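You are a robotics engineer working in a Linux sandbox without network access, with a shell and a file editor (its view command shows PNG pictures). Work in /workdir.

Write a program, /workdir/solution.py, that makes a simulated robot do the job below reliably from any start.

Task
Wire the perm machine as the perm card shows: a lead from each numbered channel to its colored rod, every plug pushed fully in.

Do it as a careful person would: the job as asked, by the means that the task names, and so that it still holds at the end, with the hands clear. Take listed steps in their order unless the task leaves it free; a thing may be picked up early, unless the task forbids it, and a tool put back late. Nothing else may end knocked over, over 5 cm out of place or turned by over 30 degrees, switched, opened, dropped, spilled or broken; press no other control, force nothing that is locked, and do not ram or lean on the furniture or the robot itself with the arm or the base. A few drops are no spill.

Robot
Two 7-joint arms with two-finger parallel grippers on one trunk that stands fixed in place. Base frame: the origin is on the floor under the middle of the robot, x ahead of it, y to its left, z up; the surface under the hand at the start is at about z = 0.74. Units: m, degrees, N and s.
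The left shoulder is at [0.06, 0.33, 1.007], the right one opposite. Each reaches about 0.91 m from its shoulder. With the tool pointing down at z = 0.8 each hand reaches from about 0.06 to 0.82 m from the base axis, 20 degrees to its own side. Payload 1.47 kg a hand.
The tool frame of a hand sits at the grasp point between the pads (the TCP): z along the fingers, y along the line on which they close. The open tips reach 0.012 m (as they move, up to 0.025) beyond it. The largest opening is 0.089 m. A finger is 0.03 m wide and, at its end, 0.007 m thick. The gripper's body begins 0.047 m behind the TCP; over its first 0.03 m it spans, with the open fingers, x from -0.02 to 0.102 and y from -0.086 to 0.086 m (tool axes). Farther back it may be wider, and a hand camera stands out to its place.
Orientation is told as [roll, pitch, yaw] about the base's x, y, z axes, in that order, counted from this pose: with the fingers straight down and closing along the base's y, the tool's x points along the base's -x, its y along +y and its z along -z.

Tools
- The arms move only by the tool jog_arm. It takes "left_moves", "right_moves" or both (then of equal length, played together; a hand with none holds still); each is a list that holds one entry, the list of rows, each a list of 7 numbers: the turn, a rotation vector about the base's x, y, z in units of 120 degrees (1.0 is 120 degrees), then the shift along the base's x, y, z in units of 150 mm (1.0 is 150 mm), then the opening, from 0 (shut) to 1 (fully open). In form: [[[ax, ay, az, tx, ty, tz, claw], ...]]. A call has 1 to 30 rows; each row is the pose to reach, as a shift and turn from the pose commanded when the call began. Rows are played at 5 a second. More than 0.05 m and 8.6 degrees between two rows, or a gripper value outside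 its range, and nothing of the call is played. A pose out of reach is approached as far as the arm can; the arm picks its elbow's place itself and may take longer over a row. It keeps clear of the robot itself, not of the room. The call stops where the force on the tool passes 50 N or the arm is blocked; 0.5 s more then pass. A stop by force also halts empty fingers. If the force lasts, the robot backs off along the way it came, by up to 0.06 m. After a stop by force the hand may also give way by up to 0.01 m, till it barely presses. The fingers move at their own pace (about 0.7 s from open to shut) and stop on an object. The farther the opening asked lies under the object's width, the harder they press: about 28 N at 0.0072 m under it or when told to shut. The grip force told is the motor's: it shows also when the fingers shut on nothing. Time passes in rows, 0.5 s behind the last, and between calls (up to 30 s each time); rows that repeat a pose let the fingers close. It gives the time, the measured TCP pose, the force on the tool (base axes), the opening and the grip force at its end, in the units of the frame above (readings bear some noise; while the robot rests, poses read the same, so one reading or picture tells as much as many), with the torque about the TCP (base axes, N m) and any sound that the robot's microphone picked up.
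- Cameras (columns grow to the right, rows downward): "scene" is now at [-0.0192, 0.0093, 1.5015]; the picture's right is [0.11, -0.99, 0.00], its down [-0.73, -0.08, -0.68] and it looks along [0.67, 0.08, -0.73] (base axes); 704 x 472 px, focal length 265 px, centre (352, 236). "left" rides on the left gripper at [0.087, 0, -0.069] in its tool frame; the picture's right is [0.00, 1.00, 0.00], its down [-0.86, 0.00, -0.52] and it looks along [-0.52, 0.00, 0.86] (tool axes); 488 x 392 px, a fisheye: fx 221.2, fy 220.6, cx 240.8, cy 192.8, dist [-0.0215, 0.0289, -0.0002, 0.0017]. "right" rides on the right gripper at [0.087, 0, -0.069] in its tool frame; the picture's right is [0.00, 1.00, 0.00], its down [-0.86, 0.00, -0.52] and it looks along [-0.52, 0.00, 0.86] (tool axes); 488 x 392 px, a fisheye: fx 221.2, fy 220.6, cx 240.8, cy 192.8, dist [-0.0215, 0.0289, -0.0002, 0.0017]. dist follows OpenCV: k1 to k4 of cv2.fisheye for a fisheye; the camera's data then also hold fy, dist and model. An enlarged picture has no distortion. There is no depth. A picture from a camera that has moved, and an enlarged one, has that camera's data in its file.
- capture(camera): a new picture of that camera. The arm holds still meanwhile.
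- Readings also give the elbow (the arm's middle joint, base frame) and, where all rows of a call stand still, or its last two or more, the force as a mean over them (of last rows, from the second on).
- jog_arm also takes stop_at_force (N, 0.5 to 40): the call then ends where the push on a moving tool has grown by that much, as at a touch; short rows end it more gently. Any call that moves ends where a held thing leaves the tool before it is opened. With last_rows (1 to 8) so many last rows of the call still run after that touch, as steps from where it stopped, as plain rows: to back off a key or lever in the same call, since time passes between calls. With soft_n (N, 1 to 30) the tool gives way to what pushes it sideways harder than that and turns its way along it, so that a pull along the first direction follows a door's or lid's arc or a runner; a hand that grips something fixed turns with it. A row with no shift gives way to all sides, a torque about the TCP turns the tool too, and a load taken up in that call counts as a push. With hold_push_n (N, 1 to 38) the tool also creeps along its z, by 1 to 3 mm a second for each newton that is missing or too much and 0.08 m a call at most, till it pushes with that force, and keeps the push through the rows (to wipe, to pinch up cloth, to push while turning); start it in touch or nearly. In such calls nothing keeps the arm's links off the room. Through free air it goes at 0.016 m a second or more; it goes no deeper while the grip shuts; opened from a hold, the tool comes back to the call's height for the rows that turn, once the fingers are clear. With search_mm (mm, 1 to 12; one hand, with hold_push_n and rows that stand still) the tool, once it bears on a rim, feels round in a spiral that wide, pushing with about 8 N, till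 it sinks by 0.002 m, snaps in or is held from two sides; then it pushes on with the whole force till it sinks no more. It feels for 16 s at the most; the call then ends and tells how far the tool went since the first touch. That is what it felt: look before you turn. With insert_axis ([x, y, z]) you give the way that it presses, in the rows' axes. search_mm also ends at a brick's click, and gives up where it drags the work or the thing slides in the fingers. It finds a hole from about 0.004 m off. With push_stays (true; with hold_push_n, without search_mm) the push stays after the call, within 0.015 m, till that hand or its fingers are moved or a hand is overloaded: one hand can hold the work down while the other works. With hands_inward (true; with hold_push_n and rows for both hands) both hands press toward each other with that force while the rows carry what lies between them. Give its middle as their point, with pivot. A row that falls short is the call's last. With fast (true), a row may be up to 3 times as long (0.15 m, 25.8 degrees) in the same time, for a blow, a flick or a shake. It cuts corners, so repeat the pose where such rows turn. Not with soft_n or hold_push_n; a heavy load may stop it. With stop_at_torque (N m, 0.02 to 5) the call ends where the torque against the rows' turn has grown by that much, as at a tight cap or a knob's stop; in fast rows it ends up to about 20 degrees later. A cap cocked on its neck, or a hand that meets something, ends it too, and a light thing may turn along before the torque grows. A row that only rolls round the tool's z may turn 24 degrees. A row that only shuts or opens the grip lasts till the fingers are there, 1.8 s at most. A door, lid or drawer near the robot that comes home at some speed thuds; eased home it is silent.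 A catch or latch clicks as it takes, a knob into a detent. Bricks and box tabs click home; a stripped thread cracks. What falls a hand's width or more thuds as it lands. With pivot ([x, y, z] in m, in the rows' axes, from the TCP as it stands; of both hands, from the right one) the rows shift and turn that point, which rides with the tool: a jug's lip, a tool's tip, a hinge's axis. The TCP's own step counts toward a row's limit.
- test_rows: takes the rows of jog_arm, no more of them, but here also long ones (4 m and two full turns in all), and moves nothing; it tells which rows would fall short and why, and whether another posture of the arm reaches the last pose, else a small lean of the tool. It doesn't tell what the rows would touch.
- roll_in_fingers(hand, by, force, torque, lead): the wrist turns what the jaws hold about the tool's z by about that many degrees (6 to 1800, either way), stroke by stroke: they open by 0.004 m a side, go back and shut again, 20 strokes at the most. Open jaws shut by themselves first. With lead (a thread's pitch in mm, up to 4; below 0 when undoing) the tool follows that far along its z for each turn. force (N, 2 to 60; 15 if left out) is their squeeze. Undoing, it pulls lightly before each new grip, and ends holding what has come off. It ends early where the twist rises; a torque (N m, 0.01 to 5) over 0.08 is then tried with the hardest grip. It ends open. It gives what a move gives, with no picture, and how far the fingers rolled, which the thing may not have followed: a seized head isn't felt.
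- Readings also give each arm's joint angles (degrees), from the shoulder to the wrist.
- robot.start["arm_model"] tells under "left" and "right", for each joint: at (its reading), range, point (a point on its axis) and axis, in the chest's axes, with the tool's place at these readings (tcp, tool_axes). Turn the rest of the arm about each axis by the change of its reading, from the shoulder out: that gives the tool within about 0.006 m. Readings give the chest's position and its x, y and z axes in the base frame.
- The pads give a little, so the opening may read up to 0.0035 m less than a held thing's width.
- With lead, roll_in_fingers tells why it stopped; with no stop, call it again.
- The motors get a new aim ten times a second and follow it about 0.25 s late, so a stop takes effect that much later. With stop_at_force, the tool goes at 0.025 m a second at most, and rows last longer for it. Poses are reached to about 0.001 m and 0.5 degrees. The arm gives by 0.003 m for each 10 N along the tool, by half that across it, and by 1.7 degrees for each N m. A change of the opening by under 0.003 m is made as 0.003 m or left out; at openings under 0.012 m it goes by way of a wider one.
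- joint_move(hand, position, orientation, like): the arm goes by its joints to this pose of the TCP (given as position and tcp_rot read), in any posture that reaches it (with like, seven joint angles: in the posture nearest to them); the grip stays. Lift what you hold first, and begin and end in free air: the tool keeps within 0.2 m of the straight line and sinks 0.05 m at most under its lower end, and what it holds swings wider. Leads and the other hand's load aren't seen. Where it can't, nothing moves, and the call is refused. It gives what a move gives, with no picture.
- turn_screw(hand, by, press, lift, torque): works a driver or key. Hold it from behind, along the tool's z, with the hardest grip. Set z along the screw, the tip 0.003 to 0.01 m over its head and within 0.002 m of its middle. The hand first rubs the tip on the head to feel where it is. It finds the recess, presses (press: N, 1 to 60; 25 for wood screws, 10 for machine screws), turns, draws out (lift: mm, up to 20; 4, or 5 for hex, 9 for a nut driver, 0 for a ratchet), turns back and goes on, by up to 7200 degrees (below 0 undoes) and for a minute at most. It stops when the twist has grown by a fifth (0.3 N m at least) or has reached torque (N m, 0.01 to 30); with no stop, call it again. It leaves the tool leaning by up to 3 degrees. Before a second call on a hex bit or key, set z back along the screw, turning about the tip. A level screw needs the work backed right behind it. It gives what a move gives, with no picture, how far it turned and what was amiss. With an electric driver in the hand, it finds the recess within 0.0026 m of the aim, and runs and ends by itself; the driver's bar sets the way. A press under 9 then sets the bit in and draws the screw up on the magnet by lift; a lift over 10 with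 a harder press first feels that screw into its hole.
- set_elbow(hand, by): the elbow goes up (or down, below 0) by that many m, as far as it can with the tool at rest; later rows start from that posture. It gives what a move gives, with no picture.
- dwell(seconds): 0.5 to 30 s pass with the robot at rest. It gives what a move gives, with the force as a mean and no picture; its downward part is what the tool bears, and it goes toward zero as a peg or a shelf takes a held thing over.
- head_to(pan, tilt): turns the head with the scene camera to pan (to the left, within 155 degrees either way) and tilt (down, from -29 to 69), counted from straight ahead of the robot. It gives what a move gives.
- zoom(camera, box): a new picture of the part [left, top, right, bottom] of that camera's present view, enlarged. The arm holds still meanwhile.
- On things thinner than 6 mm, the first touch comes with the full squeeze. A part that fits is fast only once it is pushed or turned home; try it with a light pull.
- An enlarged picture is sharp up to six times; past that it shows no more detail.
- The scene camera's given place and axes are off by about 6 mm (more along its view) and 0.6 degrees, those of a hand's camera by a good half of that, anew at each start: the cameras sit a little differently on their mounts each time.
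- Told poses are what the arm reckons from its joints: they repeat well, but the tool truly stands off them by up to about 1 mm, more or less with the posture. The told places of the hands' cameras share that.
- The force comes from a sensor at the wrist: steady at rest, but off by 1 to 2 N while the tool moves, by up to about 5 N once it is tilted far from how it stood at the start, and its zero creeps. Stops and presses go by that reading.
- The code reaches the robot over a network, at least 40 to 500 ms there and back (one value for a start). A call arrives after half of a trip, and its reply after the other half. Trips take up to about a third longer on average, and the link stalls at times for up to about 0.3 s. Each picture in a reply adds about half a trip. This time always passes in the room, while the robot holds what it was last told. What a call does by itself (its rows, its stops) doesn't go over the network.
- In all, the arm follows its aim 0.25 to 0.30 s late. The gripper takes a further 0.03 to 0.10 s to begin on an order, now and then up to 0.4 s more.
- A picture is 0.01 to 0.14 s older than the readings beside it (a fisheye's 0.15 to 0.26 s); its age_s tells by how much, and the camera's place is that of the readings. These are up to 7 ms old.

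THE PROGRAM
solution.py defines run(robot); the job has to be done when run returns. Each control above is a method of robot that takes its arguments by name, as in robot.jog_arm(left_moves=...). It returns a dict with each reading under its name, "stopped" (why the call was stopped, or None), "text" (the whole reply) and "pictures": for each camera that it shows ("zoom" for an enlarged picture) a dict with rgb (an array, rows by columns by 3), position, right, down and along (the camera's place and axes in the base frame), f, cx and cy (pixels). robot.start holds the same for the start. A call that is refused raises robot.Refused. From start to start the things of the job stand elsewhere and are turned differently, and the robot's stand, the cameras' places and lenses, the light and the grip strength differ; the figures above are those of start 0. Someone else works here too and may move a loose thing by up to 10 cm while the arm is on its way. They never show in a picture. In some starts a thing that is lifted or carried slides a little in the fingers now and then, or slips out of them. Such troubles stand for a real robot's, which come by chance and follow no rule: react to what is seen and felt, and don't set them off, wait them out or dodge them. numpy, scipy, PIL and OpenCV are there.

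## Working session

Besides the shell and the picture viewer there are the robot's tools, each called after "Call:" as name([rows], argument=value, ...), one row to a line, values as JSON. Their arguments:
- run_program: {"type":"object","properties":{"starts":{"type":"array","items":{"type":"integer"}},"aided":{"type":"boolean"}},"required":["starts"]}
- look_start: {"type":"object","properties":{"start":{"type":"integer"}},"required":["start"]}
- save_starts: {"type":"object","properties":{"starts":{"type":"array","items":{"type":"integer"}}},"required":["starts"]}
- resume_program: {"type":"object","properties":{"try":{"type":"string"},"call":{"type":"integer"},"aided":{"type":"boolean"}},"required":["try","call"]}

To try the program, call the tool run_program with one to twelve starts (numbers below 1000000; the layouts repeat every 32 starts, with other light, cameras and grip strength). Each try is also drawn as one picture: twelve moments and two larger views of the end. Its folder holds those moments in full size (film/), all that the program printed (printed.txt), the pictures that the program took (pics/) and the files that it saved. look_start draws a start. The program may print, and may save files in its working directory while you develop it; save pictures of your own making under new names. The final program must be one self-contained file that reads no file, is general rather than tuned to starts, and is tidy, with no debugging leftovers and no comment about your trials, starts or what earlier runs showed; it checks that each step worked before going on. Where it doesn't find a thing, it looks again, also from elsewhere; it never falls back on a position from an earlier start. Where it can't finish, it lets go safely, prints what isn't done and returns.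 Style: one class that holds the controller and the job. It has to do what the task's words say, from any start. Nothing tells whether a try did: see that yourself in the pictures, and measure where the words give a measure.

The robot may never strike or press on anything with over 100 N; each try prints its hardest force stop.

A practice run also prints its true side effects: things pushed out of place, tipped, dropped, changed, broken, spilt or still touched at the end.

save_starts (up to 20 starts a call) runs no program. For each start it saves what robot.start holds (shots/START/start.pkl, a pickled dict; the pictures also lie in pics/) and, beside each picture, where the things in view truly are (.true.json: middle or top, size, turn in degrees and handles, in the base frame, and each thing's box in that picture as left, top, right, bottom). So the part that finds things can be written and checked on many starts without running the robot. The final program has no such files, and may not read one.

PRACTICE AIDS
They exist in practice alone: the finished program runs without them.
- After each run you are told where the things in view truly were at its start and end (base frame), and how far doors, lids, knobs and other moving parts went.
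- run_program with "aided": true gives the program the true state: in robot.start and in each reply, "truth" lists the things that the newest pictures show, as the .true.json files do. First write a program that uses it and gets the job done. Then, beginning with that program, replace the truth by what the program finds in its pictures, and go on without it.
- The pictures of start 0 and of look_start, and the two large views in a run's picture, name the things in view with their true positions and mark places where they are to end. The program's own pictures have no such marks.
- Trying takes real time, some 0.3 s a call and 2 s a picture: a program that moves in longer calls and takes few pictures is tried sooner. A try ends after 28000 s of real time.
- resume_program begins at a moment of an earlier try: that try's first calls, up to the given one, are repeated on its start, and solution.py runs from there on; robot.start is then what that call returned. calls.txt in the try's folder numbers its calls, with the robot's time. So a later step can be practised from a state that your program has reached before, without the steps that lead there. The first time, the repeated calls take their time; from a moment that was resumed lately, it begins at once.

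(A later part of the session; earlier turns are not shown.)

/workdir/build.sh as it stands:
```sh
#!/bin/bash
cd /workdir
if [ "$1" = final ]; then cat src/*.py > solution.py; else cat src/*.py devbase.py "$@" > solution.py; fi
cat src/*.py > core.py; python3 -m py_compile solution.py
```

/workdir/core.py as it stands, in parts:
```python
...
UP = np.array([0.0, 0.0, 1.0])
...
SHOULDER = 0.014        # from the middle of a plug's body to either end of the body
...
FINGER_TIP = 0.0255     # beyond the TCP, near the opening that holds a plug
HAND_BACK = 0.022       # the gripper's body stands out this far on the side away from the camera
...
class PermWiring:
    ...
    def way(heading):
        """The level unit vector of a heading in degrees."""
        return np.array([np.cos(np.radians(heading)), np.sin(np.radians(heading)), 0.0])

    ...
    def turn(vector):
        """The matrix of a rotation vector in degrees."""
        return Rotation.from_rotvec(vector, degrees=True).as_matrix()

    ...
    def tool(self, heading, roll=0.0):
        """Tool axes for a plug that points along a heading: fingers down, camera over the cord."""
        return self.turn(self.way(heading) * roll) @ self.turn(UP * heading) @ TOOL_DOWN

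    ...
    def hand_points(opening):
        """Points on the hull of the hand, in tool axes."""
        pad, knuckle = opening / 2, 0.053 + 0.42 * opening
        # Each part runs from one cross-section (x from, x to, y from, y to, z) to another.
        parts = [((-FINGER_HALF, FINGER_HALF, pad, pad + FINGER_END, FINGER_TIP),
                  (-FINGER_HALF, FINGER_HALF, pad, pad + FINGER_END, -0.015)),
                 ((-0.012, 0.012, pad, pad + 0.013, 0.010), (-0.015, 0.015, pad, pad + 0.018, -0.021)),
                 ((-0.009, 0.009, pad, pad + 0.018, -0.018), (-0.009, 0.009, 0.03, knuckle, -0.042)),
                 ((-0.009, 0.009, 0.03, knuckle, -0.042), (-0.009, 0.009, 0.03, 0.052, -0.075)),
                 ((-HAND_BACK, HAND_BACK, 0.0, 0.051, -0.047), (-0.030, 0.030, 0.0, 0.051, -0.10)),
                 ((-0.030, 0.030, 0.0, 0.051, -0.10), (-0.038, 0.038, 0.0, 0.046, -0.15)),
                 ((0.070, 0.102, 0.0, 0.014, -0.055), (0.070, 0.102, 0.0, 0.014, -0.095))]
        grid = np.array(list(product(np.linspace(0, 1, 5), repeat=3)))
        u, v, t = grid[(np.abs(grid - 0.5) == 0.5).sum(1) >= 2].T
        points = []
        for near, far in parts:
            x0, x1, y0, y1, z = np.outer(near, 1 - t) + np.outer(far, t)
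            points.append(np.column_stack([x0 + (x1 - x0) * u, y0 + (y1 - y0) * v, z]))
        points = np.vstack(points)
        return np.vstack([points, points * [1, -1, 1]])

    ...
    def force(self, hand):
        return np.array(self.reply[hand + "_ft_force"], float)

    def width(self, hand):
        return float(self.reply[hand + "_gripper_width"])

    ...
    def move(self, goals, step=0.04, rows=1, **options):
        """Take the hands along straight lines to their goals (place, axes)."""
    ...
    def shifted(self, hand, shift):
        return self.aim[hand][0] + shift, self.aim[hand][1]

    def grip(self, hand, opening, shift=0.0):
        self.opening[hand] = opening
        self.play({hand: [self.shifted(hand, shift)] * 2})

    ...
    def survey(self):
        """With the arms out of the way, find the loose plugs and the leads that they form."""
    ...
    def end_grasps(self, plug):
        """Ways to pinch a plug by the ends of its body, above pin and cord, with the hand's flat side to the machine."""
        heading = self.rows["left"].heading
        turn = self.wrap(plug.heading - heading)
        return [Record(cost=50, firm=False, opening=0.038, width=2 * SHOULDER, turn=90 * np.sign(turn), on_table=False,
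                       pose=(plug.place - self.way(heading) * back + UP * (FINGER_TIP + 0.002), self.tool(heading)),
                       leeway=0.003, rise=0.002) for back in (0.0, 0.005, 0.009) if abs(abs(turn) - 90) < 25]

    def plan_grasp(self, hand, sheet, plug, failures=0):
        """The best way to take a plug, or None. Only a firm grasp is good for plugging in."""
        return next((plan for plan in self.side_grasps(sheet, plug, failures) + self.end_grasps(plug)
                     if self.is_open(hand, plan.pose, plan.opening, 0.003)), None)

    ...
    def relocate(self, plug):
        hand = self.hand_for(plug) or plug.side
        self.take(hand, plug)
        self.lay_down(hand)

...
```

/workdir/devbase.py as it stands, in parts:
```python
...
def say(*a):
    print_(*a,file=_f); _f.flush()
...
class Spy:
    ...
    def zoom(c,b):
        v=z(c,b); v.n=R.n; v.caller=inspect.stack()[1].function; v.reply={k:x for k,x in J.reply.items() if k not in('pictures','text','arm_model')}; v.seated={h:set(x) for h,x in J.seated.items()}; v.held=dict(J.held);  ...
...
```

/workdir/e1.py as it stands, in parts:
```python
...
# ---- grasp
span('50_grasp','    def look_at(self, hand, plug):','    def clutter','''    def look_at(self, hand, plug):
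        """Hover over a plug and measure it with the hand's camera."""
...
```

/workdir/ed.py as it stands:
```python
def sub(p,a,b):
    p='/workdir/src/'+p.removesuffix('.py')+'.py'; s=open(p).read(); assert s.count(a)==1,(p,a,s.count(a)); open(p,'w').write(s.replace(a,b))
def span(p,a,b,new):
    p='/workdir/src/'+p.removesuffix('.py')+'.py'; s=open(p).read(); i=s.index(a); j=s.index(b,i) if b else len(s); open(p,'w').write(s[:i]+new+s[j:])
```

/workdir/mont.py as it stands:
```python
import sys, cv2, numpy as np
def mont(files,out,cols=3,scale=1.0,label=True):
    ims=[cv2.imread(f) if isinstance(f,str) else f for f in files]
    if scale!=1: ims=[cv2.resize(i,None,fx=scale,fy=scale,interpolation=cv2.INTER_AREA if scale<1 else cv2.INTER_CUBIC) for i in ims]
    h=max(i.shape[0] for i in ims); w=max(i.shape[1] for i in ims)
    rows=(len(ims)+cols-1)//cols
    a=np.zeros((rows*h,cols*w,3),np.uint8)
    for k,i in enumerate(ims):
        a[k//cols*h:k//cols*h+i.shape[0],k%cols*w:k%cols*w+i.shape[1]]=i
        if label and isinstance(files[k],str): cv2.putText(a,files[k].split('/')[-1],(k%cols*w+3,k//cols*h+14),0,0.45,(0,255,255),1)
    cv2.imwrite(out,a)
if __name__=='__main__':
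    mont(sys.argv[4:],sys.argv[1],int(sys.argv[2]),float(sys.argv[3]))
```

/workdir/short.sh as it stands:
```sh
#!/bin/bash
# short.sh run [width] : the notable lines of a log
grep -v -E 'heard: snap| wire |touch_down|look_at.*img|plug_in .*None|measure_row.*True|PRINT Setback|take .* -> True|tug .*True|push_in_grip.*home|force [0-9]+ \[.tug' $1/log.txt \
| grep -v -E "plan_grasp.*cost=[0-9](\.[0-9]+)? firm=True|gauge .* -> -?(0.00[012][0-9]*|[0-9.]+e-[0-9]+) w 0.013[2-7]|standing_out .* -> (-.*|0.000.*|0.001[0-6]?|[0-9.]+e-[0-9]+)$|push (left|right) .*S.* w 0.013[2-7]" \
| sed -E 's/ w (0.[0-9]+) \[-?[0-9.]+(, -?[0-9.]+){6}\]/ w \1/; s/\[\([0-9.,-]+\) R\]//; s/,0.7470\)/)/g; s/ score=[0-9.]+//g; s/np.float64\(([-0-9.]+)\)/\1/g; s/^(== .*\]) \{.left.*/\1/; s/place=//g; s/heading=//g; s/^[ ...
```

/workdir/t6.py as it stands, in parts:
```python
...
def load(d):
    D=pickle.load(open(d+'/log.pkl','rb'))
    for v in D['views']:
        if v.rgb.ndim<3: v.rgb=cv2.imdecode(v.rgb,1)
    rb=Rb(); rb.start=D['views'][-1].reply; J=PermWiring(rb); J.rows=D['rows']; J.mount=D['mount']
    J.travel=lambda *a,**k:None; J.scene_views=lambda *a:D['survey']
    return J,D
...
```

Call:
run_program(starts=[12,3])

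```text
start 12: the program ran to its end; ended at 229 s after 177 calls; force stops 0; side effects: none; picture: runs/025_start12/film.png
truly, at the start (base frame, m): perm lead middle [0.327, 0.081, 0.742]; perm lead plug middle [0.318, 0.39, 0.747], turned 161.0 degrees; perm lead plug middle [0.344, -0.229, 0.747], turned 21.0 degrees; perm lead middle [0.362, 0.253, 0.743]; perm lead plug middle [0.373, 0.554, 0.747], turned 22.0 degrees; perm lead plug middle [0.262, -0.025, 0.747], turned -175.0 degrees; perm lead middle [0.41, 0.17, 0.742]; perm lead plug middle [0.409, 0.481, 0.747], turned 162.0 degrees; perm lead plug middle [0.412, -0.141, 0.747], turned 19.0 degrees; perm lead middle [0.528, 0.199, 0.742]; perm lead plug middle [0.475, 0.503, 0.747], turned 158.0 degrees; perm lead plug middle [0.58, -0.107, 0.747], turned 127.0 degrees; perm lead middle [0.468, 0.09, 0.742]; perm lead plug middle [0.471, 0.401, 0.747], turned 39.0 degrees; perm lead plug middle [0.464, -0.221, 0.747], turned 160.0 degrees; perm lead middle [0.499, 0.212, 0.744]
truly, at the end (base frame, m): perm lead middle [0.326, 0.081, 0.742]; perm lead plug middle [0.318, 0.39, 0.747], turned 162.0 degrees; perm lead plug middle [0.344, -0.229, 0.747], turned 16.0 degrees; perm lead middle [0.398, 0.273, 0.742]; perm lead plug middle [0.371, 0.568, 0.747], turned 7.0 degrees; perm lead plug middle [0.363, -0.018, 0.747], turned 7.0 degrees; perm lead middle [0.429, 0.18, 0.742]; perm lead plug middle [0.409, 0.481, 0.747], turned 176.0 degrees; perm lead plug middle [0.395, -0.122, 0.747], turned 154.0 degrees; perm lead middle [0.528, 0.199, 0.742]; perm lead plug middle [0.475, 0.503, 0.747], turned 149.0 degrees; perm lead plug middle [0.58, -0.107, 0.747], turned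 129.0 degrees; perm lead middle [0.47, 0.09, 0.742]; perm lead plug middle [0.471, 0.401, 0.747], turned 135.0 degrees; perm lead plug middle [0.464, -0.22, 0.747], turned 161.0 degrees; perm lead middle [0.504, 0.212, 0.744]

start 3: the program ran to its end; ended at 174 s after 114 calls; force stops 0; side effects: none; picture: runs/025_start3/film.png
truly, at the start (base frame, m): perm lead middle [0.315, 0.047, 0.742]; perm lead plug middle [0.336, 0.357, 0.747], turned 24.0 degrees; perm lead plug middle [0.293, -0.263, 0.747], turned 15.0 degrees; perm lead middle [0.283, -0.042, 0.742]; perm lead plug middle [0.301, 0.269, 0.747], turned 157.0 degrees; perm lead plug middle [0.265, -0.352, 0.747], turned 15.0 degrees; perm lead middle [0.344, -0.105, 0.742]; perm lead plug middle [0.354, 0.205, 0.747], turned 160.0 degrees; perm lead plug middle [0.334, -0.416, 0.747], turned 17.0 degrees; perm lead middle [0.45, 0.02, 0.743]; perm lead plug middle [0.509, 0.324, 0.747], turned 11.0 degrees; perm lead plug middle [0.319, -0.248, 0.747], turned 138.0 degrees; perm lead middle [0.41, -0.115, 0.742]; perm lead plug middle [0.415, 0.196, 0.747], turned 54.0 degrees; perm lead plug middle [0.405, -0.425, 0.747], turned 158.0 degrees; perm lead middle [0.55, -0.162, 0.742]
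truly, at the end (base frame, m): perm lead middle [0.315, 0.047, 0.742]; perm lead plug middle [0.336, 0.357, 0.747], turned 24.0 degrees; perm lead plug middle [0.293, -0.263, 0.747], turned 12.0 degrees; perm lead middle [0.283, -0.042, 0.742]; perm lead plug middle [0.301, 0.269, 0.747], turned 160.0 degrees; perm lead plug middle [0.266, -0.352, 0.747], turned 12.0 degrees; perm lead middle [0.344, -0.105, 0.742]; perm lead plug middle [0.354, 0.205, 0.747], turned 164.0 degrees; perm lead plug middle [0.334, -0.416, 0.747], turned 12.0 degrees; perm lead middle [0.45, 0.02, 0.743]; perm lead plug middle [0.509, 0.324, 0.747], turned 5.0 degrees; perm lead plug middle [0.318, -0.248, 0.747], turned 136.0 degrees; perm lead middle [0.41, -0.115, 0.742]; perm lead plug middle [0.415, 0.196, 0.747], turned 50.0 degrees; perm lead plug middle [0.405, -0.425, 0.747], turned 163.0 degrees; perm lead middle [0.367, -0.263, 0.744]
```

```bash
cd /workdir && for r in 12 3; do ./short.sh runs/025_start$r 330; done; grep -h -E "gauge|standing_out" runs/025_start12/log.txt | awk '{print $3,$(NF-2),$NF}' | tr '\n' ';'; grep -A7 -E "plan_grasp.*cost=50" runs/025_start*/log.txt | cut -d: -f2- | cut -c1-170
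```

```text
== 51 t49.9 survey 14 0.578 [19, 5, 7, 7, 10, 7, 8]
65 lay_down [right] -> (0.3641,-0.0151)
65 relocate [{(0.2621,-0.0254) -117.1}] -> None
== 74 t86.2 survey 14 0.578 [18, 6, 7, 10, 13, 8, 6]
74 plan_grasp  -> None
74 plan_grasp  -> None
90 lay_down [right (0.4090,-0.3151,0.7400)] -> (0.4090,-0.3151)
90 drag [{(0.5903,-0.2874) -89.37}] -> None
== 99 t136.8 survey 14 0.578 [19, 7, 12, 8, 12, 7, 7]
109 gauge [left] -> -0.0002 w 0.0144
132 gauge [left] -> -1.076e-16 w 0.0144
   push left -0.9/0 1.2/0 3.0/2 4.5/4 6.4/8 6.9/13 9.4/12 11.7/15S off [-0.3  0.2] w 0.0144
141 push_in_grip [left ] -> snapped
146 push_from_behind [left 5] -> None
== 177 t227.9 survey 12 0.578 [7, 19, 10, 7, 10, 7]
END {'left': {5}, 'right': {3}} elbow -0.3449 j1 -82.3 rows [array([0.6095, 0.4247, 0.6095, 0.185 ]), array([ 0.6085,  0.0646,  0.6089, -0.1747])] {'left': array([-0.0031, -0.0003,  0.003 , -0.1535,  0.0086,  0.0523]), 'right': array([-0.0027, -0.0007, -0.0051, -0.9566, -0.0107,  0.0072]), 'scene': array([ 0.0006,  0.0003,  0.00
== 51 t52.7 survey 14 0.576 [6, 5, 56, 7, 6, 19, 8]
54 plan_grasp  -> {cost=50 firm=False opening=0.038 turn=90}
59 take [left {(0.5311,0.1484) 92.62}] SETBACK the fingers did not close on a plug
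== 70 t85.1 survey 14 0.576 [6, 5, 134, 7, 7, 20, 7]
73 plan_grasp  -> {cost=50 firm=False opening=0.038 turn=90}
78 take [left {(0.5312,0.1489) 92.21}] SETBACK the fingers did not close on a plug
== 89 t119.8 survey 14 0.576 [6, 5, 134, 7, 7, 20, 8]
105 lay_down [right (0.3594,-0.5145,0.7400)] -> (0.3594,-0.5145)
105 drag [{(0.5758,-0.4699) -75.02}] -> None
== 114 t171.7 survey 14 0.576 [6, 5, 7, 7, 10, 20, 8]
END {'left': set(), 'right': set()} elbow -0.4559 j1 -14.2 rows [array([ 0.5597,  0.2247,  0.5597, -0.0147]), array([ 0.5593, -0.1342,  0.5588, -0.3735])] {'left': array([-0.0023,  0.0008,  0.0061, -0.606 , -0.0101, -0.0316]), 'right': array([ 0.0009, -0.0012,  0.0062, -0.2374, -0.0219, -0.1549]), 'scene': array([-0.0004, -0.002
gauge 0.0012 0.0136;gauge 0.0026 0.0136;gauge -0.0002 0.0144;gauge 0.0012 0.0136;gauge 0.0002 0.0136;gauge -1.076e-16 0.0144;standing_out 5] -0.0016;gauge -1.076e-16 0.0136;standing_out 3] -0.0008;54-54 t66.2 plan_grasp  -> {cost=50 firm=False opening=0.038 turn=90}
runs/025_start3/log.txt-57-58 t77.4 touch_down [left [(0.5261,0.1487,0.7745) R]] -> 0.0027
runs/025_start3/log.txt-51-59 t78.5 take [left {place=(0.5311,0.1484,0.7470) score=0.7675 heading=92.62}] SETBACK the fingers did not close on a plug
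runs/025_start3/log.txt-51-59 t78.5 wire [{plugs={{place=(0.5311,0.1484,0.7470) score=0.7675 heading=92.62} {place=(0.5761,-0.4706,0.7470) score=0.8707 heading=-74.39}} d
runs/025_start3/log.txt-PRINT Setback the fingers did not close on a plug
 set(), 'right': set()}
runs/025_start3/log.txt-70-73 t100.7 look_at [left {place=(0.5312,0.1489,0.7470) score=0.7684 heading=92.21}] -> [img {place=(0.5314,0.1491,0.7470) score=0.8084 heading=9
73-73 t100.7 plan_grasp  -> {cost=50 firm=False opening=0.038 turn=90}
runs/025_start3/log.txt-76-77 t111.2 touch_down [left [(0.5264,0.1491,0.7745) R]] -> 0.0028
runs/025_start3/log.txt-70-78 t113.1 take [left {place=(0.5312,0.1489,0.7470) score=0.7684 heading=92.21}] SETBACK the fingers did not close on a plug
runs/025_start3/log.txt-70-78 t113.1 wire [{plugs={{place=(0.5312,0.1489,0.7470) score=0.7684 heading=92.21} {place=(0.5759,-0.4701,0.7470) score=0.8681 heading=-74.76}} 
runs/025_start3/log.txt-PRINT Setback the fingers did not close on a plug
 set(), 'right': set()}
runs/025_start3/log.txt-89-92 t132.4 look_at [right {place=(0.5758,-0.4699,0.7470) score=0.8675 heading=-75.02}] -> [img {place=(0.5781,-0.4715,0.7470) score=0.8826 headi
runs/025_start3/log.txt-92-92 t132.4 plan_grasp  -> {cost=0 firm=True opening=0.021 turn=0}
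```

```bash
cd /workdir && sed -n 53,60p runs/025_start3/calls.txt; cat >> devbase.py <<'E'
def restore(J,run,n):
    D=pickle.load(open(f'/workdir/runs/{run}/log.pkl','rb'))
    S=pickle.loads(D['state'][max(k for k in D['state'] if k<=n)])
    for k in ('aim','opening'): S.pop(k)
    vars(J).update(S)
E
cat > ex.py <<'E'
def body(J):
    restore(J,'025_start3',56); h='left'; J.opening[h]=0.038
    say(J.pose(h)[0],J.width(h))
    J.zoom(h,[170,140,310,280])
    pose=(np.array([0.5261,0.1487,0.7745]),J.tool(0))
    for z in np.arange(0.785,0.770,-0.001):
        J.move({h:(np.array([0.5261,0.1487,z]),J.tool(0))},rows=2); say(round(z,4),J.pose(h)[0],J.force(h),J.reply['left_moment'])
        if J.force(h)[2]>5: break
    J.zoom(h,[170,140,310,280])
    J.grip(h,0.0,UP*0.002); say(J.pose(h)[0],J.width(h),J.force(h))
    J.zoom(h,[170,140,310,280])
E
./build.sh ex.py
```

```text
53 66.2 s dwell
54 66.4 s zoom
55 69.5 s jog_arm
56 73.2 s jog_arm
57 74.6 s jog_arm
58 77.4 s jog_arm
59 78.5 s jog_arm
60 80.1 s jog_arm
```

Call:
resume_program(try="025_start3", call=57)

```text
start 3: the program ran to its end; ended at 94 s after 19 calls; force stops 0; side effects: wperm pluga is still touched; picture: runs/026_start3/film.png
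truly, at the start (base frame, m): perm lead middle [0.315, 0.047, 0.742]; perm lead plug middle [0.336, 0.357, 0.747], turned 24.0 degrees; perm lead plug middle [0.293, -0.263, 0.747], turned 15.0 degrees; perm lead middle [0.283, -0.042, 0.742]; perm lead plug middle [0.301, 0.269, 0.747], turned 157.0 degrees; perm lead plug middle [0.265, -0.352, 0.747], turned 15.0 degrees; perm lead middle [0.344, -0.105, 0.742]; perm lead plug middle [0.354, 0.205, 0.747], turned 160.0 degrees; perm lead plug middle [0.334, -0.416, 0.747], turned 17.0 degrees; perm lead middle [0.45, 0.02, 0.743]; perm lead plug middle [0.509, 0.324, 0.747], turned 11.0 degrees; perm lead plug middle [0.319, -0.248, 0.747], turned 138.0 degrees; perm lead middle [0.41, -0.115, 0.742]; perm lead plug middle [0.415, 0.196, 0.747], turned 54.0 degrees; perm lead plug middle [0.405, -0.425, 0.747], turned 158.0 degrees; perm lead middle [0.55, -0.162, 0.742]
truly, at the end (base frame, m): perm lead middle [0.315, 0.047, 0.742]; perm lead plug middle [0.336, 0.357, 0.747], turned 24.0 degrees; perm lead plug middle [0.293, -0.263, 0.747], turned 15.0 degrees; perm lead middle [0.283, -0.042, 0.742]; perm lead plug middle [0.301, 0.269, 0.747], turned 157.0 degrees; perm lead plug middle [0.265, -0.352, 0.747], turned 15.0 degrees; perm lead middle [0.344, -0.105, 0.742]; perm lead plug middle [0.354, 0.205, 0.747], turned 160.0 degrees; perm lead plug middle [0.334, -0.416, 0.747], turned 17.0 degrees; perm lead middle [0.45, 0.02, 0.743]; perm lead plug middle [0.509, 0.324, 0.747], turned 11.0 degrees; perm lead plug middle [0.319, -0.248, 0.747], turned 138.0 degrees; perm lead middle [0.41, -0.115, 0.742]; perm lead plug middle [0.415, 0.196, 0.747], turned 54.0 degrees; perm lead plug middle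 [0.405, -0.425, 0.747], turned 158.0 degrees; perm lead middle [0.55, -0.163, 0.742]
```

```bash
cd /workdir && grep -v -E "^END|force" runs/026_start3/log.txt | cut -c1-120; python3 - <<'E'
from t6 import *
J,D=load('runs/026_start3'); mont([v.rgb[:,:,::-1] for v in D['views']],'pics/b.png',3,1)
E
```

```text
[0.5264 0.1484 0.794 ] 0.0381
0.785 [0.5261 0.1494 0.7853] [-0.2  0.   0. ] [0.01, -0.03, -0.01]
0.784 [0.5262 0.1497 0.7842] [-0.1 -0.2 -0.1] [0.04, -0.01, -0.01]
0.783 [0.5261 0.1496 0.7831] [ 0.1 -0.1 -0.1] [0.0, 0.01, 0.0]
0.782 [0.5262 0.1495 0.7821] [ 0.1  0.  -0.1] [-0.01, 0.02, 0.0]
0.781 [0.5262 0.1496 0.7811] [-0.2 -0.1 -0.1] [0.0, -0.03, 0.0]
0.78 [0.5262 0.1497 0.7803] [0.  0.2 0. ] [-0.02, -0.01, 0.0]
0.779 [0.5262 0.1496 0.7792] [0.  0.  0.2] [0.0, -0.01, -0.01]
0.778 [0.5261 0.1497 0.7781] [0. 0. 0.] [0.0, -0.02, 0.0]
0.777 [0.5263 0.1496 0.7772] [ 0.  -0.1  0.3] [0.0, -0.02, -0.01]
0.776 [0.5267 0.1494 0.7771] [ 0.2 -0.1  1.9] [-0.03, -0.06, 0.0]
0.775 [0.5269 0.1493 0.7769] [-0.7  0.   4. ] [0.0, -0.21, 0.02]
0.774 [0.5272 0.1493 0.7768] [-0.3  0.4  5.6] [-0.03, -0.22, -0.01]
[0.527  0.1501 0.7779] 0.0 [0.5 1.5 4.9]
```

View /workdir/pics/b.png

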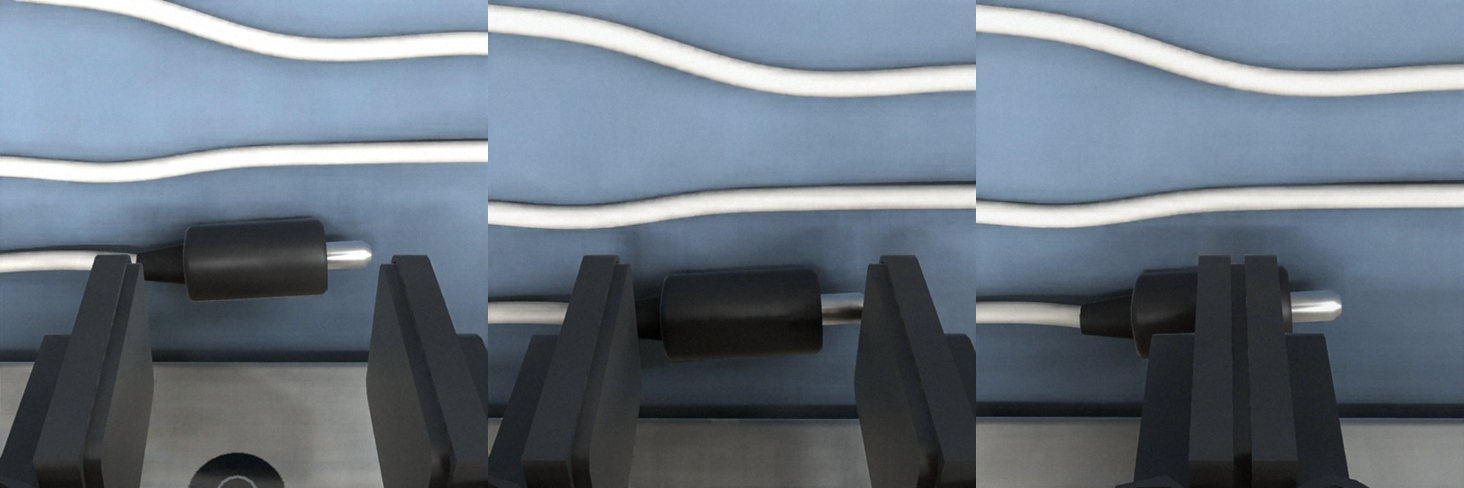

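```bash
cd /workdir && cat > e2.py <<'E'
from ed import *
span('00_head','                 ((-HAND_BACK, HAND_BACK, 0.0, 0.051, -0.047)','                 ((0.070','''                 ((-HAND_BACK, HAND_BACK, 0.0, 0.051, -0.047), (-HAND_BACK, HAND_BACK, 0.0, 0.051, -0.11)),
                 ((-0.040, 0.040, 0.0, 0.020, -0.077), (-0.040, 0.040, 0.0, 0.020, -0.15)),
                 ((-0.028, 0.028, 0.0, 0.032, -0.077), (-0.030, 0.030, 0.0, 0.046, -0.15)),
''')
span('50_grasp','        return [Record(cost=50','    def plan_grasp','''        leaning = [self.turn(self.way(heading - 90) * lean) @ self.tool(heading) for lean in (0, 7, 13, 17)]
        return [Record(cost=50, firm=False, pose=(plug.place + axes @ [0.005, 0, -FINGER_TIP] + UP * 0.002, axes),
                       opening=0.038, width=2 * SHOULDER, turn=90 * np.sign(turn), on_table=False,
                       leeway=0.003, rise=0.002) for axes in leaning if abs(abs(turn) - 90) < 25]

''')
E
python3 e2.py; cat > ex.py <<'E'
def body(J):
    restore(J,'025_start3',56); h='left'; J.opening[h]=0.038
    J.move({h:J.shifted(h,UP*0.05)})
    L=J.survey(); p=min(J.table.plugs,key=lambda p:np.linalg.norm(p.place-[0.531,0.148,0.747]))
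    g=J.grip
    def grip(h,o,s=0.0):
        say('before',J.pose(h)[0],J.force(h),J.reply[h+'_moment'],J.reply[h+'_tcp_rot']); g(h,o,s); say('after',J.pose(h)[0],J.force(h),J.width(h)); J.zoom(h,[170,140,310,280])
    J.grip=grip
    J.relocate(p); J.survey()
E
./build.sh ex.py
```

```text
(no output)
```

Call:
resume_program(try="025_start3", call=57)

```text
start 3: the program ran to its end; ended at 127 s after 37 calls; force stops 0; side effects: none; picture: runs/027_start3/film.png
truly, at the start (base frame, m): perm lead middle [0.315, 0.047, 0.742]; perm lead plug middle [0.336, 0.357, 0.747], turned 24.0 degrees; perm lead plug middle [0.293, -0.263, 0.747], turned 15.0 degrees; perm lead middle [0.283, -0.042, 0.742]; perm lead plug middle [0.301, 0.269, 0.747], turned 157.0 degrees; perm lead plug middle [0.265, -0.352, 0.747], turned 15.0 degrees; perm lead middle [0.344, -0.105, 0.742]; perm lead plug middle [0.354, 0.205, 0.747], turned 160.0 degrees; perm lead plug middle [0.334, -0.416, 0.747], turned 17.0 degrees; perm lead middle [0.45, 0.02, 0.743]; perm lead plug middle [0.509, 0.324, 0.747], turned 11.0 degrees; perm lead plug middle [0.319, -0.248, 0.747], turned 138.0 degrees; perm lead middle [0.41, -0.115, 0.742]; perm lead plug middle [0.415, 0.196, 0.747], turned 54.0 degrees; perm lead plug middle [0.405, -0.425, 0.747], turned 158.0 degrees; perm lead middle [0.55, -0.162, 0.742]
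truly, at the end (base frame, m): perm lead middle [0.315, 0.047, 0.742]; perm lead plug middle [0.336, 0.357, 0.747], turned 24.0 degrees; perm lead plug middle [0.293, -0.263, 0.747], turned 15.0 degrees; perm lead middle [0.283, -0.042, 0.742]; perm lead plug middle [0.301, 0.269, 0.747], turned 157.0 degrees; perm lead plug middle [0.265, -0.352, 0.747], turned 15.0 degrees; perm lead middle [0.344, -0.105, 0.742]; perm lead plug middle [0.354, 0.205, 0.747], turned 160.0 degrees; perm lead plug middle [0.334, -0.416, 0.747], turned 17.0 degrees; perm lead middle [0.45, 0.02, 0.743]; perm lead plug middle [0.509, 0.324, 0.747], turned 10.0 degrees; perm lead plug middle [0.319, -0.248, 0.747], turned 138.0 degrees; perm lead middle [0.41, -0.115, 0.742]; perm lead plug middle [0.415, 0.196, 0.747], turned 54.0 degrees; perm lead plug middle [0.405, -0.425, 0.747], turned 163.0 degrees; perm lead middle [0.524, -0.156, 0.744]
```

```bash
cd /workdir && grep -v -E "^END" runs/027_start3/log.txt | cut -c1-170; python3 - <<'E'
from t6 import *
J,D=load('runs/027_start3'); mont([v.rgb[:,:,::-1] for v in D['views'] if v.camera!='scene'],'pics/b.png',3,0.8)
E
```

```text
== 10 t79.9 survey 14 0.576 [7, 5, 56, 7, 6, 19, 7] {'left': set(), 'right': set()}
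10-13 t92.7 look_at [left {place=(0.5311,0.1483,0.7470) score=0.7627 heading=92.63}] -> [img {place=(0.5313,0.1487,0.7470) score=0.8051 heading=93.48}]
13-13 t92.7 plan_grasp  -> {cost=50 firm=False opening=0.038 turn=90}
16-17 t104.6 touch_down [left [(0.5232,0.1487,0.7737) R]] -> -0.0003178
before [0.5234 0.1489 0.7734] [-0.3 -0.2  0.1] [0.0, -0.04, 0.0] [0.1, -7.0, 0.0]
after [0.5242 0.1494 0.7749] [ 0.  -0.1  0. ] 0.0286
10-21 t109.7 take [left {place=(0.5311,0.1483,0.7470) score=0.7627 heading=92.63}] -> False w 0.0286
23-24 t116.3 touch_down [left [(0.4458,0.1448,0.7756) R]] -> 0.0002414
before [0.4463 0.145  0.7758] [ 0.   0.  -0.2] [0.0, -0.01, 0.0] [0.2, 0.0, 11.7]
after [0.4463 0.1449 0.7758] [-0.1  0.   0. ] 0.0354
21-28 t121.6 lay_down [left] -> (0.4494,0.1456,0.7470)
10-28 t121.6 relocate [{place=(0.5311,0.1483,0.7470) score=0.7627 heading=92.63}] -> None
== 37 t125.0 survey 14 0.576 [7, 7, 143, 8, 6, 19, 8] {'left': set(), 'right': set()}
```

```bash
cd /workdir; ./build.sh
```

```text
(no output)
```

Call:
run_program(starts=[0,3,12,14])

```text
start 0: the program ran to its end; ended at 1403 s after 1020 calls; force stops 0; side effects: none; picture: runs/028_start0/film.png
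truly, at the start (base frame, m): perm lead middle [0.515, 0.022, 0.744]; perm lead plug middle [0.491, 0.314, 0.747], turned -9.0 degrees; perm lead plug middle [0.583, -0.268, 0.747], turned 158.0 degrees; perm lead middle [0.464, 0.204, 0.742]; perm lead plug middle [0.445, 0.514, 0.747], turned 164.0 degrees; perm lead plug middle [0.486, -0.106, 0.747], turned 22.0 degrees; perm lead middle [0.524, 0.065, 0.742]; perm lead plug middle [0.509, 0.373, 0.747], turned 168.0 degrees; perm lead plug middle [0.539, -0.242, 0.747], turned 30.0 degrees; perm lead middle [0.51, 0.163, 0.744]; perm lead plug middle [0.483, 0.472, 0.747], turned 165.0 degrees; perm lead plug middle [0.541, -0.145, 0.747], turned 174.0 degrees; perm lead middle [0.689, 0.227, 0.743]; perm lead plug middle [0.683, 0.538, 0.747], turned 25.0 degrees; perm lead plug middle [0.677, -0.08, 0.747], turned -113.0 degrees; perm lead middle [0.592, 0.206, 0.742]
truly, at the end (base frame, m): perm lead middle [0.585, 0.121, 0.756]; perm lead plug middle [0.696, 0.345, 0.78], turned -59.0 degrees; perm lead plug middle [0.696, -0.095, 0.78], turned -122.0 degrees; perm lead middle [0.579, 0.193, 0.761]; perm lead plug middle [0.696, 0.425, 0.78], turned -81.0 degrees; perm lead plug middle [0.696, -0.015, 0.78], turned -91.0 degrees; perm lead middle [0.591, 0.058, 0.758]; perm lead plug middle [0.696, 0.185, 0.78], turned -45.0 degrees; perm lead plug middle [0.696, -0.135, 0.78], turned 106.0 degrees; perm lead middle [0.581, 0.176, 0.756]; perm lead plug middle [0.696, 0.385, 0.78], turned -31.0 degrees; perm lead plug middle [0.696, 0.065, 0.78], turned -90.0 degrees; perm lead middle [0.591, 0.075, 0.764]; perm lead plug middle [0.696, 0.225, 0.78], turned -84.0 degrees; perm lead plug middle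 [0.696, -0.055, 0.78], turned 120.0 degrees; perm lead middle [0.604, 0.075, 0.761]

start 3: the program ran to its end; ended at 928 s after 720 calls; force stops 0; side effects: none; picture: runs/028_start3/film.png
truly, at the start (base frame, m): perm lead middle [0.315, 0.047, 0.742]; perm lead plug middle [0.336, 0.357, 0.747], turned 24.0 degrees; perm lead plug middle [0.293, -0.263, 0.747], turned 15.0 degrees; perm lead middle [0.283, -0.042, 0.742]; perm lead plug middle [0.301, 0.269, 0.747], turned 157.0 degrees; perm lead plug middle [0.265, -0.352, 0.747], turned 15.0 degrees; perm lead middle [0.344, -0.105, 0.742]; perm lead plug middle [0.354, 0.205, 0.747], turned 160.0 degrees; perm lead plug middle [0.334, -0.416, 0.747], turned 17.0 degrees; perm lead middle [0.45, 0.02, 0.743]; perm lead plug middle [0.509, 0.324, 0.747], turned 11.0 degrees; perm lead plug middle [0.319, -0.248, 0.747], turned 138.0 degrees; perm lead middle [0.41, -0.115, 0.742]; perm lead plug middle [0.415, 0.196, 0.747], turned 54.0 degrees; perm lead plug middle [0.405, -0.425, 0.747], turned 158.0 degrees; perm lead middle [0.55, -0.162, 0.742]
truly, at the end (base frame, m): perm lead middle [0.432, -0.156, 0.76]; perm lead plug middle [0.546, 0.065, 0.78], turned -73.0 degrees; perm lead plug middle [0.546, -0.375, 0.78], turned 100.0 degrees; perm lead middle [0.43, 0.002, 0.759]; perm lead plug middle [0.546, 0.225, 0.78], turned 51.0 degrees; perm lead plug middle [0.546, -0.215, 0.78], turned -90.0 degrees; perm lead middle [0.405, 0.026, 0.754]; perm lead plug middle [0.546, 0.185, 0.78], turned -52.0 degrees; perm lead plug middle [0.546, -0.135, 0.78], turned 113.0 degrees; perm lead middle [0.431, -0.072, 0.754]; perm lead plug middle [0.546, 0.145, 0.78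], turned 60.0 degrees; perm lead plug middle [0.546, -0.295, 0.78], turned 119.0 degrees; perm lead middle [0.406, -0.187, 0.754]; perm lead plug middle [0.546, -0.015, 0.78], turned -87.0 degrees; perm lead plug middle [0.546, -0.335, 0.78], turned -127.0 degrees; perm lead middle [0.485, -0.121, 0.758]

start 12: the program ran to its end; ended at 1260 s after 987 calls; force stops 0; side effects: none; picture: runs/028_start12/film.png
truly, at the start (base frame, m): perm lead middle [0.327, 0.081, 0.742]; perm lead plug middle [0.318, 0.39, 0.747], turned 161.0 degrees; perm lead plug middle [0.344, -0.229, 0.747], turned 21.0 degrees; perm lead middle [0.362, 0.253, 0.743]; perm lead plug middle [0.373, 0.554, 0.747], turned 22.0 degrees; perm lead plug middle [0.262, -0.025, 0.747], turned -175.0 degrees; perm lead middle [0.41, 0.17, 0.742]; perm lead plug middle [0.409, 0.481, 0.747], turned 162.0 degrees; perm lead plug middle [0.412, -0.141, 0.747], turned 19.0 degrees; perm lead middle [0.528, 0.199, 0.742]; perm lead plug middle [0.475, 0.503, 0.747], turned 158.0 degrees; perm lead plug middle [0.58, -0.107, 0.747], turned 127.0 degrees; perm lead middle [0.468, 0.09, 0.742]; perm lead plug middle [0.471, 0.401, 0.747], turned 39.0 degrees; perm lead plug middle [0.464, -0.221, 0.747], turned 160.0 degrees; perm lead middle [0.499, 0.212, 0.744]
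truly, at the end (base frame, m): perm lead middle [0.48, 0.047, 0.758]; perm lead plug middle [0.596, 0.265, 0.78], turned 47.0 degrees; perm lead plug middle [0.596, -0.175, 0.78], turned 110.0 degrees; perm lead middle [0.481, 0.21, 0.758]; perm lead plug middle [0.596, 0.425, 0.78], turned -29.0 degrees; perm lead plug middle [0.596, -0.015, 0.78], turned -70.0 degrees; perm lead middle [0.459, 0.233, 0.753]; perm lead plug middle [0.596, 0.385, 0.78], turned -8.0 degrees; perm lead plug middle [0.596, 0.065, 0.78], turned 159.0 degrees; perm lead middle [0.496, 0.144, 0.752]; perm lead plug middle [0.596, 0.345, 0.78], turned -90.0 degrees; perm lead plug middle [0.595, -0.095, 0.78], turned -90.0 degrees; perm lead middle [0.486, 0.051, 0.754]; perm lead plug middle [0.596, 0.185, 0.78], turned -102.0 degrees; perm lead plug middle [0.596, -0.135, 0.78], turned -81.0 degrees; perm lead middle [0.537, 0.192, 0.753]

start 14: the program ran to its end; ended at 2981 s after 1898 calls; force stops 0; side effects: none; picture: runs/028_start14/film.png
truly, at the start (base frame, m): perm lead middle [0.249, 0.17, 0.742]; perm lead plug middle [0.259, 0.481, 0.747], turned 20.0 degrees; perm lead plug middle [0.238, -0.14, 0.747], turned 17.0 degrees; perm lead middle [0.303, 0.105, 0.742]; perm lead plug middle [0.33, 0.415, 0.747], turned 156.0 degrees; perm lead plug middle [0.276, -0.204, 0.747], turned 13.0 degrees; perm lead middle [0.346, 0.028, 0.742]; perm lead plug middle [0.363, 0.338, 0.747], turned 158.0 degrees; perm lead plug middle [0.33, -0.282, 0.747], turned 16.0 degrees; perm lead middle [0.384, 0.129, 0.743]; perm lead plug middle [0.387, 0.438, 0.747], turned 162.0 degrees; perm lead plug middle [0.31, -0.165, 0.747], turned -141.0 degrees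; perm lead middle [0.411, 0.029, 0.742]; perm lead plug middle [0.414, 0.339, 0.747], turned 22.0 degrees; perm lead plug middle [0.409, -0.279, 0.747], turned 171.0 degrees; perm lead middle [0.469, 0.216, 0.743]
truly, at the end (base frame, m): perm lead middle [0.428, -0.005, 0.758]; perm lead plug middle [0.546, 0.215, 0.78], turned 89.0 degrees; perm lead plug middle [0.546, -0.225, 0.78], turned 102.0 degrees; perm lead middle [0.43, 0.156, 0.757]; perm lead plug middle [0.546, 0.375, 0.78], turned 9.0 degrees; perm lead plug middle [0.546, -0.065, 0.78], turned 89.0 degrees; perm lead middle [0.406, 0.174, 0.753]; perm lead plug middle [0.546, 0.335, 0.78], turned -74.0 degrees; perm lead plug middle [0.546, 0.015, 0.78], turned 108.0 degrees; perm lead middle [0.432, -0.032, 0.752]; perm lead plug middle [0.546, 0.135, 0.78], turned -79.0 degrees; perm lead plug middle [0.546, -0.185, 0.78], turned 111.0 degrees; perm lead middle [0.448, 0.053, 0.76]; perm lead plug middle [0.546, 0.295, 0.78], turned -89.0 degrees; perm lead plug middle [0.546, -0.145, 0.78], turned -136.0 degrees; perm lead middle [0.421, 0.049, 0.755]
```

```bash
cd /workdir; for r in 0 3 12; do echo "--- $r"; ./short.sh runs/028_start$r 125; done
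```

```text
--- 0
== 51 t50.1 survey 14 0.578 [7, 24, 7, 9, 12, 9, 19]
60 gauge [right] -> 0.0008 w 0.0145
69 gauge [left] -> None w 0.0137
69 take [left {(0.6803,0.5385) 84.63}] -> False w 0.0137
76 lay_down [left] -> (0.6243,0.5050)
83 lay_down [right] -> (0.6392,-0.1350)
== 95 t122.3 survey 14 0.578 [23, 16, 6, 8, 12, 9, 18]
98 plan_grasp  -> {cost=25 firm=False opening=0.018 turn=0}
102 take [left {(0.6551,0.3487) 92.32}] -> False w 0.0137
107 lay_down [left] -> (0.6143,0.3250)
== 118 t158.1 survey 14 0.578 [8, 7, 7, 9, 13, 10, 19]
136 gauge [left] -> None w 0.0137
136 take [left {(0.6122,0.3251) 96.77}] -> False w 0.0137
141 lay_down [left] -> (0.5493,0.2750)
148 lay_down [right] -> (0.6442,-0.2550)
== 160 t227.4 survey 14 0.578 [6, 9, 13, 9, 11, 9, 17]
178 gauge [left] -> None w 0.0137
178 take [left {(0.5733,0.5130) 89.06}] -> False w 0.0137
183 lay_down [left] -> (0.5393,0.4850)
190 lay_down [right] -> (0.4492,-0.0549)
== 202 t297.9 survey 14 0.578 [13, 7, 10, 14, 12, 11, 18]
220 gauge [left] -> None w 0.0137
220 take [left {(0.6305,0.4760) 88.1}] -> False w 0.0137
225 lay_down [left] -> (0.5993,0.4550)
232 lay_down [right] -> (0.6042,-0.1150)
== 244 t363.8 survey 14 0.578 [10, 8, 9, 14, 12, 11, 18]
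262 gauge [left] -> None w 0.0137
262 take [left {(0.5981,0.4662) 109.2}] -> False w 0.0137
267 lay_down [left] -> (0.6293,0.4750)
274 lay_down [right] -> (0.6392,-0.1150)
== 286 t433.7 survey 14 0.578 [12, 8, 9, 13, 12, 10, 102]
304 gauge [left] -> None w 0.0137
304 take [left {(0.6266,0.4835) 92.65}] -> False w 0.0137
309 lay_down [left] -> (0.5943,0.4750)
316 lay_down [right] -> (0.6042,-0.1050)
== 328 t503.1 survey 14 0.578 [10, 9, 9, 13, 12, 11, 17]
== 401 t592.9 survey 12 0.578 [10, 10, 14, 102, 11, 103]
410 gauge [left] -> None w 0.0132
410 take [left {(0.5300,0.3254) 102.9}] -> False w 0.0132
415 lay_down [left] -> (0.5643,0.3250)
== 426 t631.0 survey 12 0.578 [10, 11, 11, 14, 20, 11]
== 501 t725.1 survey 10 0.578 [12, 14, 12, 105, 11]
510 gauge [left] -> None w 0.0137
510 take [left {(0.4886,0.3133) 74.5}] -> False w 0.0137
515 lay_down [left] -> (0.4293,0.2451)
== 526 t764.0 survey 10 0.578 [11, 10, 9, 13, 8]
544 gauge [left] -> None w 0.0132
544 take [left {(0.4274,0.2490) 76.9}] -> False w 0.0132
549 lay_down [left] -> (0.4743,0.2950)
556 lay_down [right] -> (0.6192,-0.2550)
== 568 t835.0 survey 10 0.578 [9, 13, 10, 13, 12]
== 643 t927.5 survey 8 0.578 [12, 14, 15, 9]
== 715 t1019.6 survey 6 0.578 [12, 15, 9]
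758 push_in_grip [left ] -> snapped
763 push_from_behind [left 1] -> None
== 794 t1119.8 survey 4 0.578 [14, 9]
812 gauge [left] -> None w 0.0132
812 take [left {(0.5346,0.5037) 111.9}] -> False w 0.0132
817 lay_down [left] -> (0.5743,0.5050)
824 lay_down [right] -> (0.4342,-0.0149)
== 836 t1185.1 survey 4 0.578 [28, 9]
845 gauge [right] -> 0.0012 w 0.0145
864 gauge [right] -> 0.0004 w 0.0145
885 gauge [right] -> -1.076e-16 w 0.0141
   push right -1.6/0 0.2/1 1.7/3 3.2/6 4.7/9 8.3/9S 9.3/12 9.3/20 off [-0.2 -0.2] w 0.0141
== 909 t1274.2 survey 2 0.578 [8]
PRINT All leads are wired as the card shows.
END {'left': {0, 1, 2, 3, 4, 5, 6}, 'right': {0, 1, 2, 3, 4, 5, 6}} elbow -0.387 j1 -24.8 rows [array([0.7092, 0.4253, 0.7091
--- 3
== 51 t54.5 survey 14 0.576 [7, 5, 131, 7, 7, 20, 7]
54 plan_grasp  -> {cost=50 firm=False opening=0.038 turn=90}
   !!STOP 59 stopped in row 2 (left hand): the held thing left the tool; the commanded pose is now the measured one
59 take [left {(0.5309,0.1483) 92.47}] SETBACK the fingers did not close on a plug
== 70 t88.0 survey 14 0.576 [7, 5, 162, 7, 7, 19, 8]
73 plan_grasp  -> {cost=50 firm=False opening=0.038 turn=90}
79 take [left {(0.5331,0.1416) 94.4}] -> False w 0.0286
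84 lay_down [left] -> (0.4495,0.1357)
== 95 t129.4 survey 14 0.576 [7, 9, 145, 7, 7, 19, 7]
== 170 t225.5 survey 12 0.576 [10, 7, 6, 8, 20, 8]
173 plan_grasp  -> {cost=24.6 firm=False opening=0.021 turn=0}
177 take [left {(0.5069,0.2340) 89.4}] -> False w 0.0136
182 lay_down [left] -> (0.4596,0.2157)
== 193 t261.6 survey 12 0.576 [7, 11, 7, 9, 19, 8]
202 gauge [right] -> 0.001 w 0.0139
211 gauge [left] -> None w 0.0136
211 take [left {(0.4577,0.2154) 93.32}] -> False w 0.0136
216 lay_down [left] -> (0.3846,0.1859)
223 lay_down [right] -> (0.4835,-0.3643)
== 235 t330.7 survey 12 0.576 [10, 10, 7, 9, 18, 7]
== 310 t422.5 survey 10 0.576 [10, 18, 9, 6, 7]
== 384 t514.2 survey 8 0.576 [7, 8, 7, 7]
== 459 t607.9 survey 6 0.576 [7, 9, 8]
== 534 t700.1 survey 4 0.576 [8, 8]
== 609 t794.1 survey 2 0.576 [10]
618 gauge [right] -> 0.0012 w 0.0139
638 gauge [right] -> 0.0004 w 0.0139
PRINT All leads are wired as the card shows.
END {'left': {0, 1, 2, 3, 4, 5, 6}, 'right': {0, 1, 2, 3, 4, 5, 6}} elbow -0.533 j1 -108.1 rows [array([ 0.5597,  0.2246,  0.
--- 12
== 51 t51.2 survey 14 0.578 [18, 6, 7, 7, 10, 7, 8]
65 lay_down [right] -> (0.3640,-0.0151)
65 relocate [{(0.2619,-0.0256) -117.6}] -> None
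== 74 t86.0 survey 14 0.578 [19, 5, 6, 8, 12, 11, 8]
77 plan_grasp  -> None
77 take [left {(0.5955,0.3342) 84.35}] SETBACK there is no room for the hand at a plug
== 86 t100.1 survey 14 0.578 [18, 6, 6, 7, 13, 11, 7]
89 plan_grasp  -> None
89 take [left {(0.5955,0.3340) 84.09}] SETBACK there is no room for the hand at a plug
== 98 t114.5 survey 14 0.578 [18, 6, 7, 12, 8, 11, 7]
114 lay_down [right (0.4090,-0.3151,0.7400)] -> (0.4090,-0.3151)
114 drag [{(0.5903,-0.2873) -89.36}] -> None
== 123 t164.9 survey 14 0.578 [21, 7, 17, 8, 10, 5, 7]
132 gauge [left] -> -1.076e-16 w 0.014
155 gauge [left] -> -1.076e-16 w 0.014
   push left -2.0/0 0.1/0 2.7/0 3.9/3 5.3/5 6.5/9 7.4/12 8.4/15 12.1/15S off [-0.2 -0.2] w 0.014
165 push_in_grip [left ] -> snapped
170 push_from_behind [left 5] -> None
== 202 t258.2 survey 12 0.578 [17, 8, 13, 10, 8, 7]
211 gauge [right] -> 0.0012 w 0.014
220 gauge [left] -> None w 0.0132
220 take [left {(0.4740,0.5036) 91.36}] -> False w 0.0132
225 lay_down [left] -> (0.4441,0.4649)
234 lay_down [right] -> (0.4890,-0.0951)
272 search  -> [{(0.3430,-0.2294) -87.27} {(0.3629,-0.0205) -101.5} {(0.3170,0.3894) 88.62} {(0.4103,-0.1276) -98.11} {(0.463
== 272 t376.7 survey 12 0.578 [19, 7, 12, 9, 8, 7]
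331 push_in_grip [right ] -> snapped
336 push_from_behind [right 1] -> None
375 search  -> [{(0.3430,-0.2293) -87.27} {(0.3629,-0.0206) -101.6} {(0.3170,0.3894) 88.52} {(0.4103,-0.1276) -98.06} {(0.463
== 375 t512.7 survey 10 0.578 [28, 14, 9, 8, 7]
384 gauge [right] -> -0.0014 w 0.0152
393 gauge [left] -> -1.076e-16 w 0.0148
405 gauge [right] -> 0.0002 w 0.0152
408 gauge [left] -> -1.076e-16 w 0.0148
   push left -0.8/0 0.9/0 2.9/1 4.2/2 6.1/5 7.6/8 10.2/9 11.7/10S 11.8/18 off [0.1 0. ] w 0.0148
426 gauge [right] -> 0.0002 w 0.0152
   push right -1.2/0 1.1/-0 3.1/-0 4.6/2 6.5/5 7.0/9 7.5/13 8.0/18 8.5/22 9.0/26 10.1/28 13.7/27 off [ 0.2 -0.2] w 0.0148
439 push_in_grip [right ] -> started
   push right -9.1/5 -9.2/8 -7.8/11S -7.4/17 -7.5/22 off [ 0.3 -0.3] w 0.006
450 push_from_behind [right 4] -> None
== 463 t607.1 survey 8 0.578 [12, 11, 10, 7]
481 gauge [left] -> None w 0.0132
481 take [left {(0.4701,0.4007) 88.64}] -> False w 0.0132
486 lay_down [left] -> (0.4391,0.3749)
493 lay_down [right] -> (0.4340,-0.1751)
== 505 t669.3 survey 8 0.578 [10, 15, 10, 8]
523 gauge [left] -> None w 0.0136
523 take [left {(0.4377,0.3808) 107.4}] -> False w 0.0136
528 lay_down [left] -> (0.4741,0.3849)
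535 lay_down [right] -> (0.3990,-0.1851)
== 547 t732.0 survey 8 0.578 [13, 13, 10, 7]
556 gauge [right] -> -0.0036 w 0.0132
   push right -0.6/0 1.5/0 3.5/0 5.7/4 7.0/3 8.6/8 8.9/14 9.3/17 9.8/22 10.1/28 10.3/31 11.4/31 11.7/33 off [-0.5 -0.5] w 0.0
612 push_in_grip [right ] -> started
   push right -9.2/5 -9.3/11 -9.1/14 -8.9/21 -8.6/24 -6.2/28 -5.6/32 -3.6/34S -2.8/34 -1.6/34 -1.1/34 off [-0.3 -1.8] w 0.007
629 push_from_behind [right 5] -> None
== 642 t835.0 survey 6 0.578 [9, 13, 8]
660 gauge [left] -> None w 0.0132
660 take [left {(0.4070,0.4806) 84.3}] -> False w 0.0132
665 lay_down [left] -> (0.4391,0.4649)
672 lay_down [right] -> (0.3640,-0.1051)
== 684 t899.4 survey 6 0.578 [9, 107, 8]
== 759 t987.8 survey 4 0.578 [11, 8]
777 gauge [left] -> None w 0.0136
777 take [left {(0.3691,0.5782) 82.68}] -> False w 0.0136
782 lay_down [left] -> (0.3391,0.5550)
789 lay_down [right] -> (0.3490,0.0449)
== 801 t1050.4 survey 4 0.578 [14, 8]
== 876 t1137.4 survey 2 0.578 [15]
PRINT All leads are wired as the card shows.
END {'left': {0, 1, 2, 3, 4, 5, 6}, 'right': {0, 1, 2, 3, 4, 5, 6}} elbow -0.417 j1 -82.2 rows [array([0.6094, 0.4247, 0.6094
```

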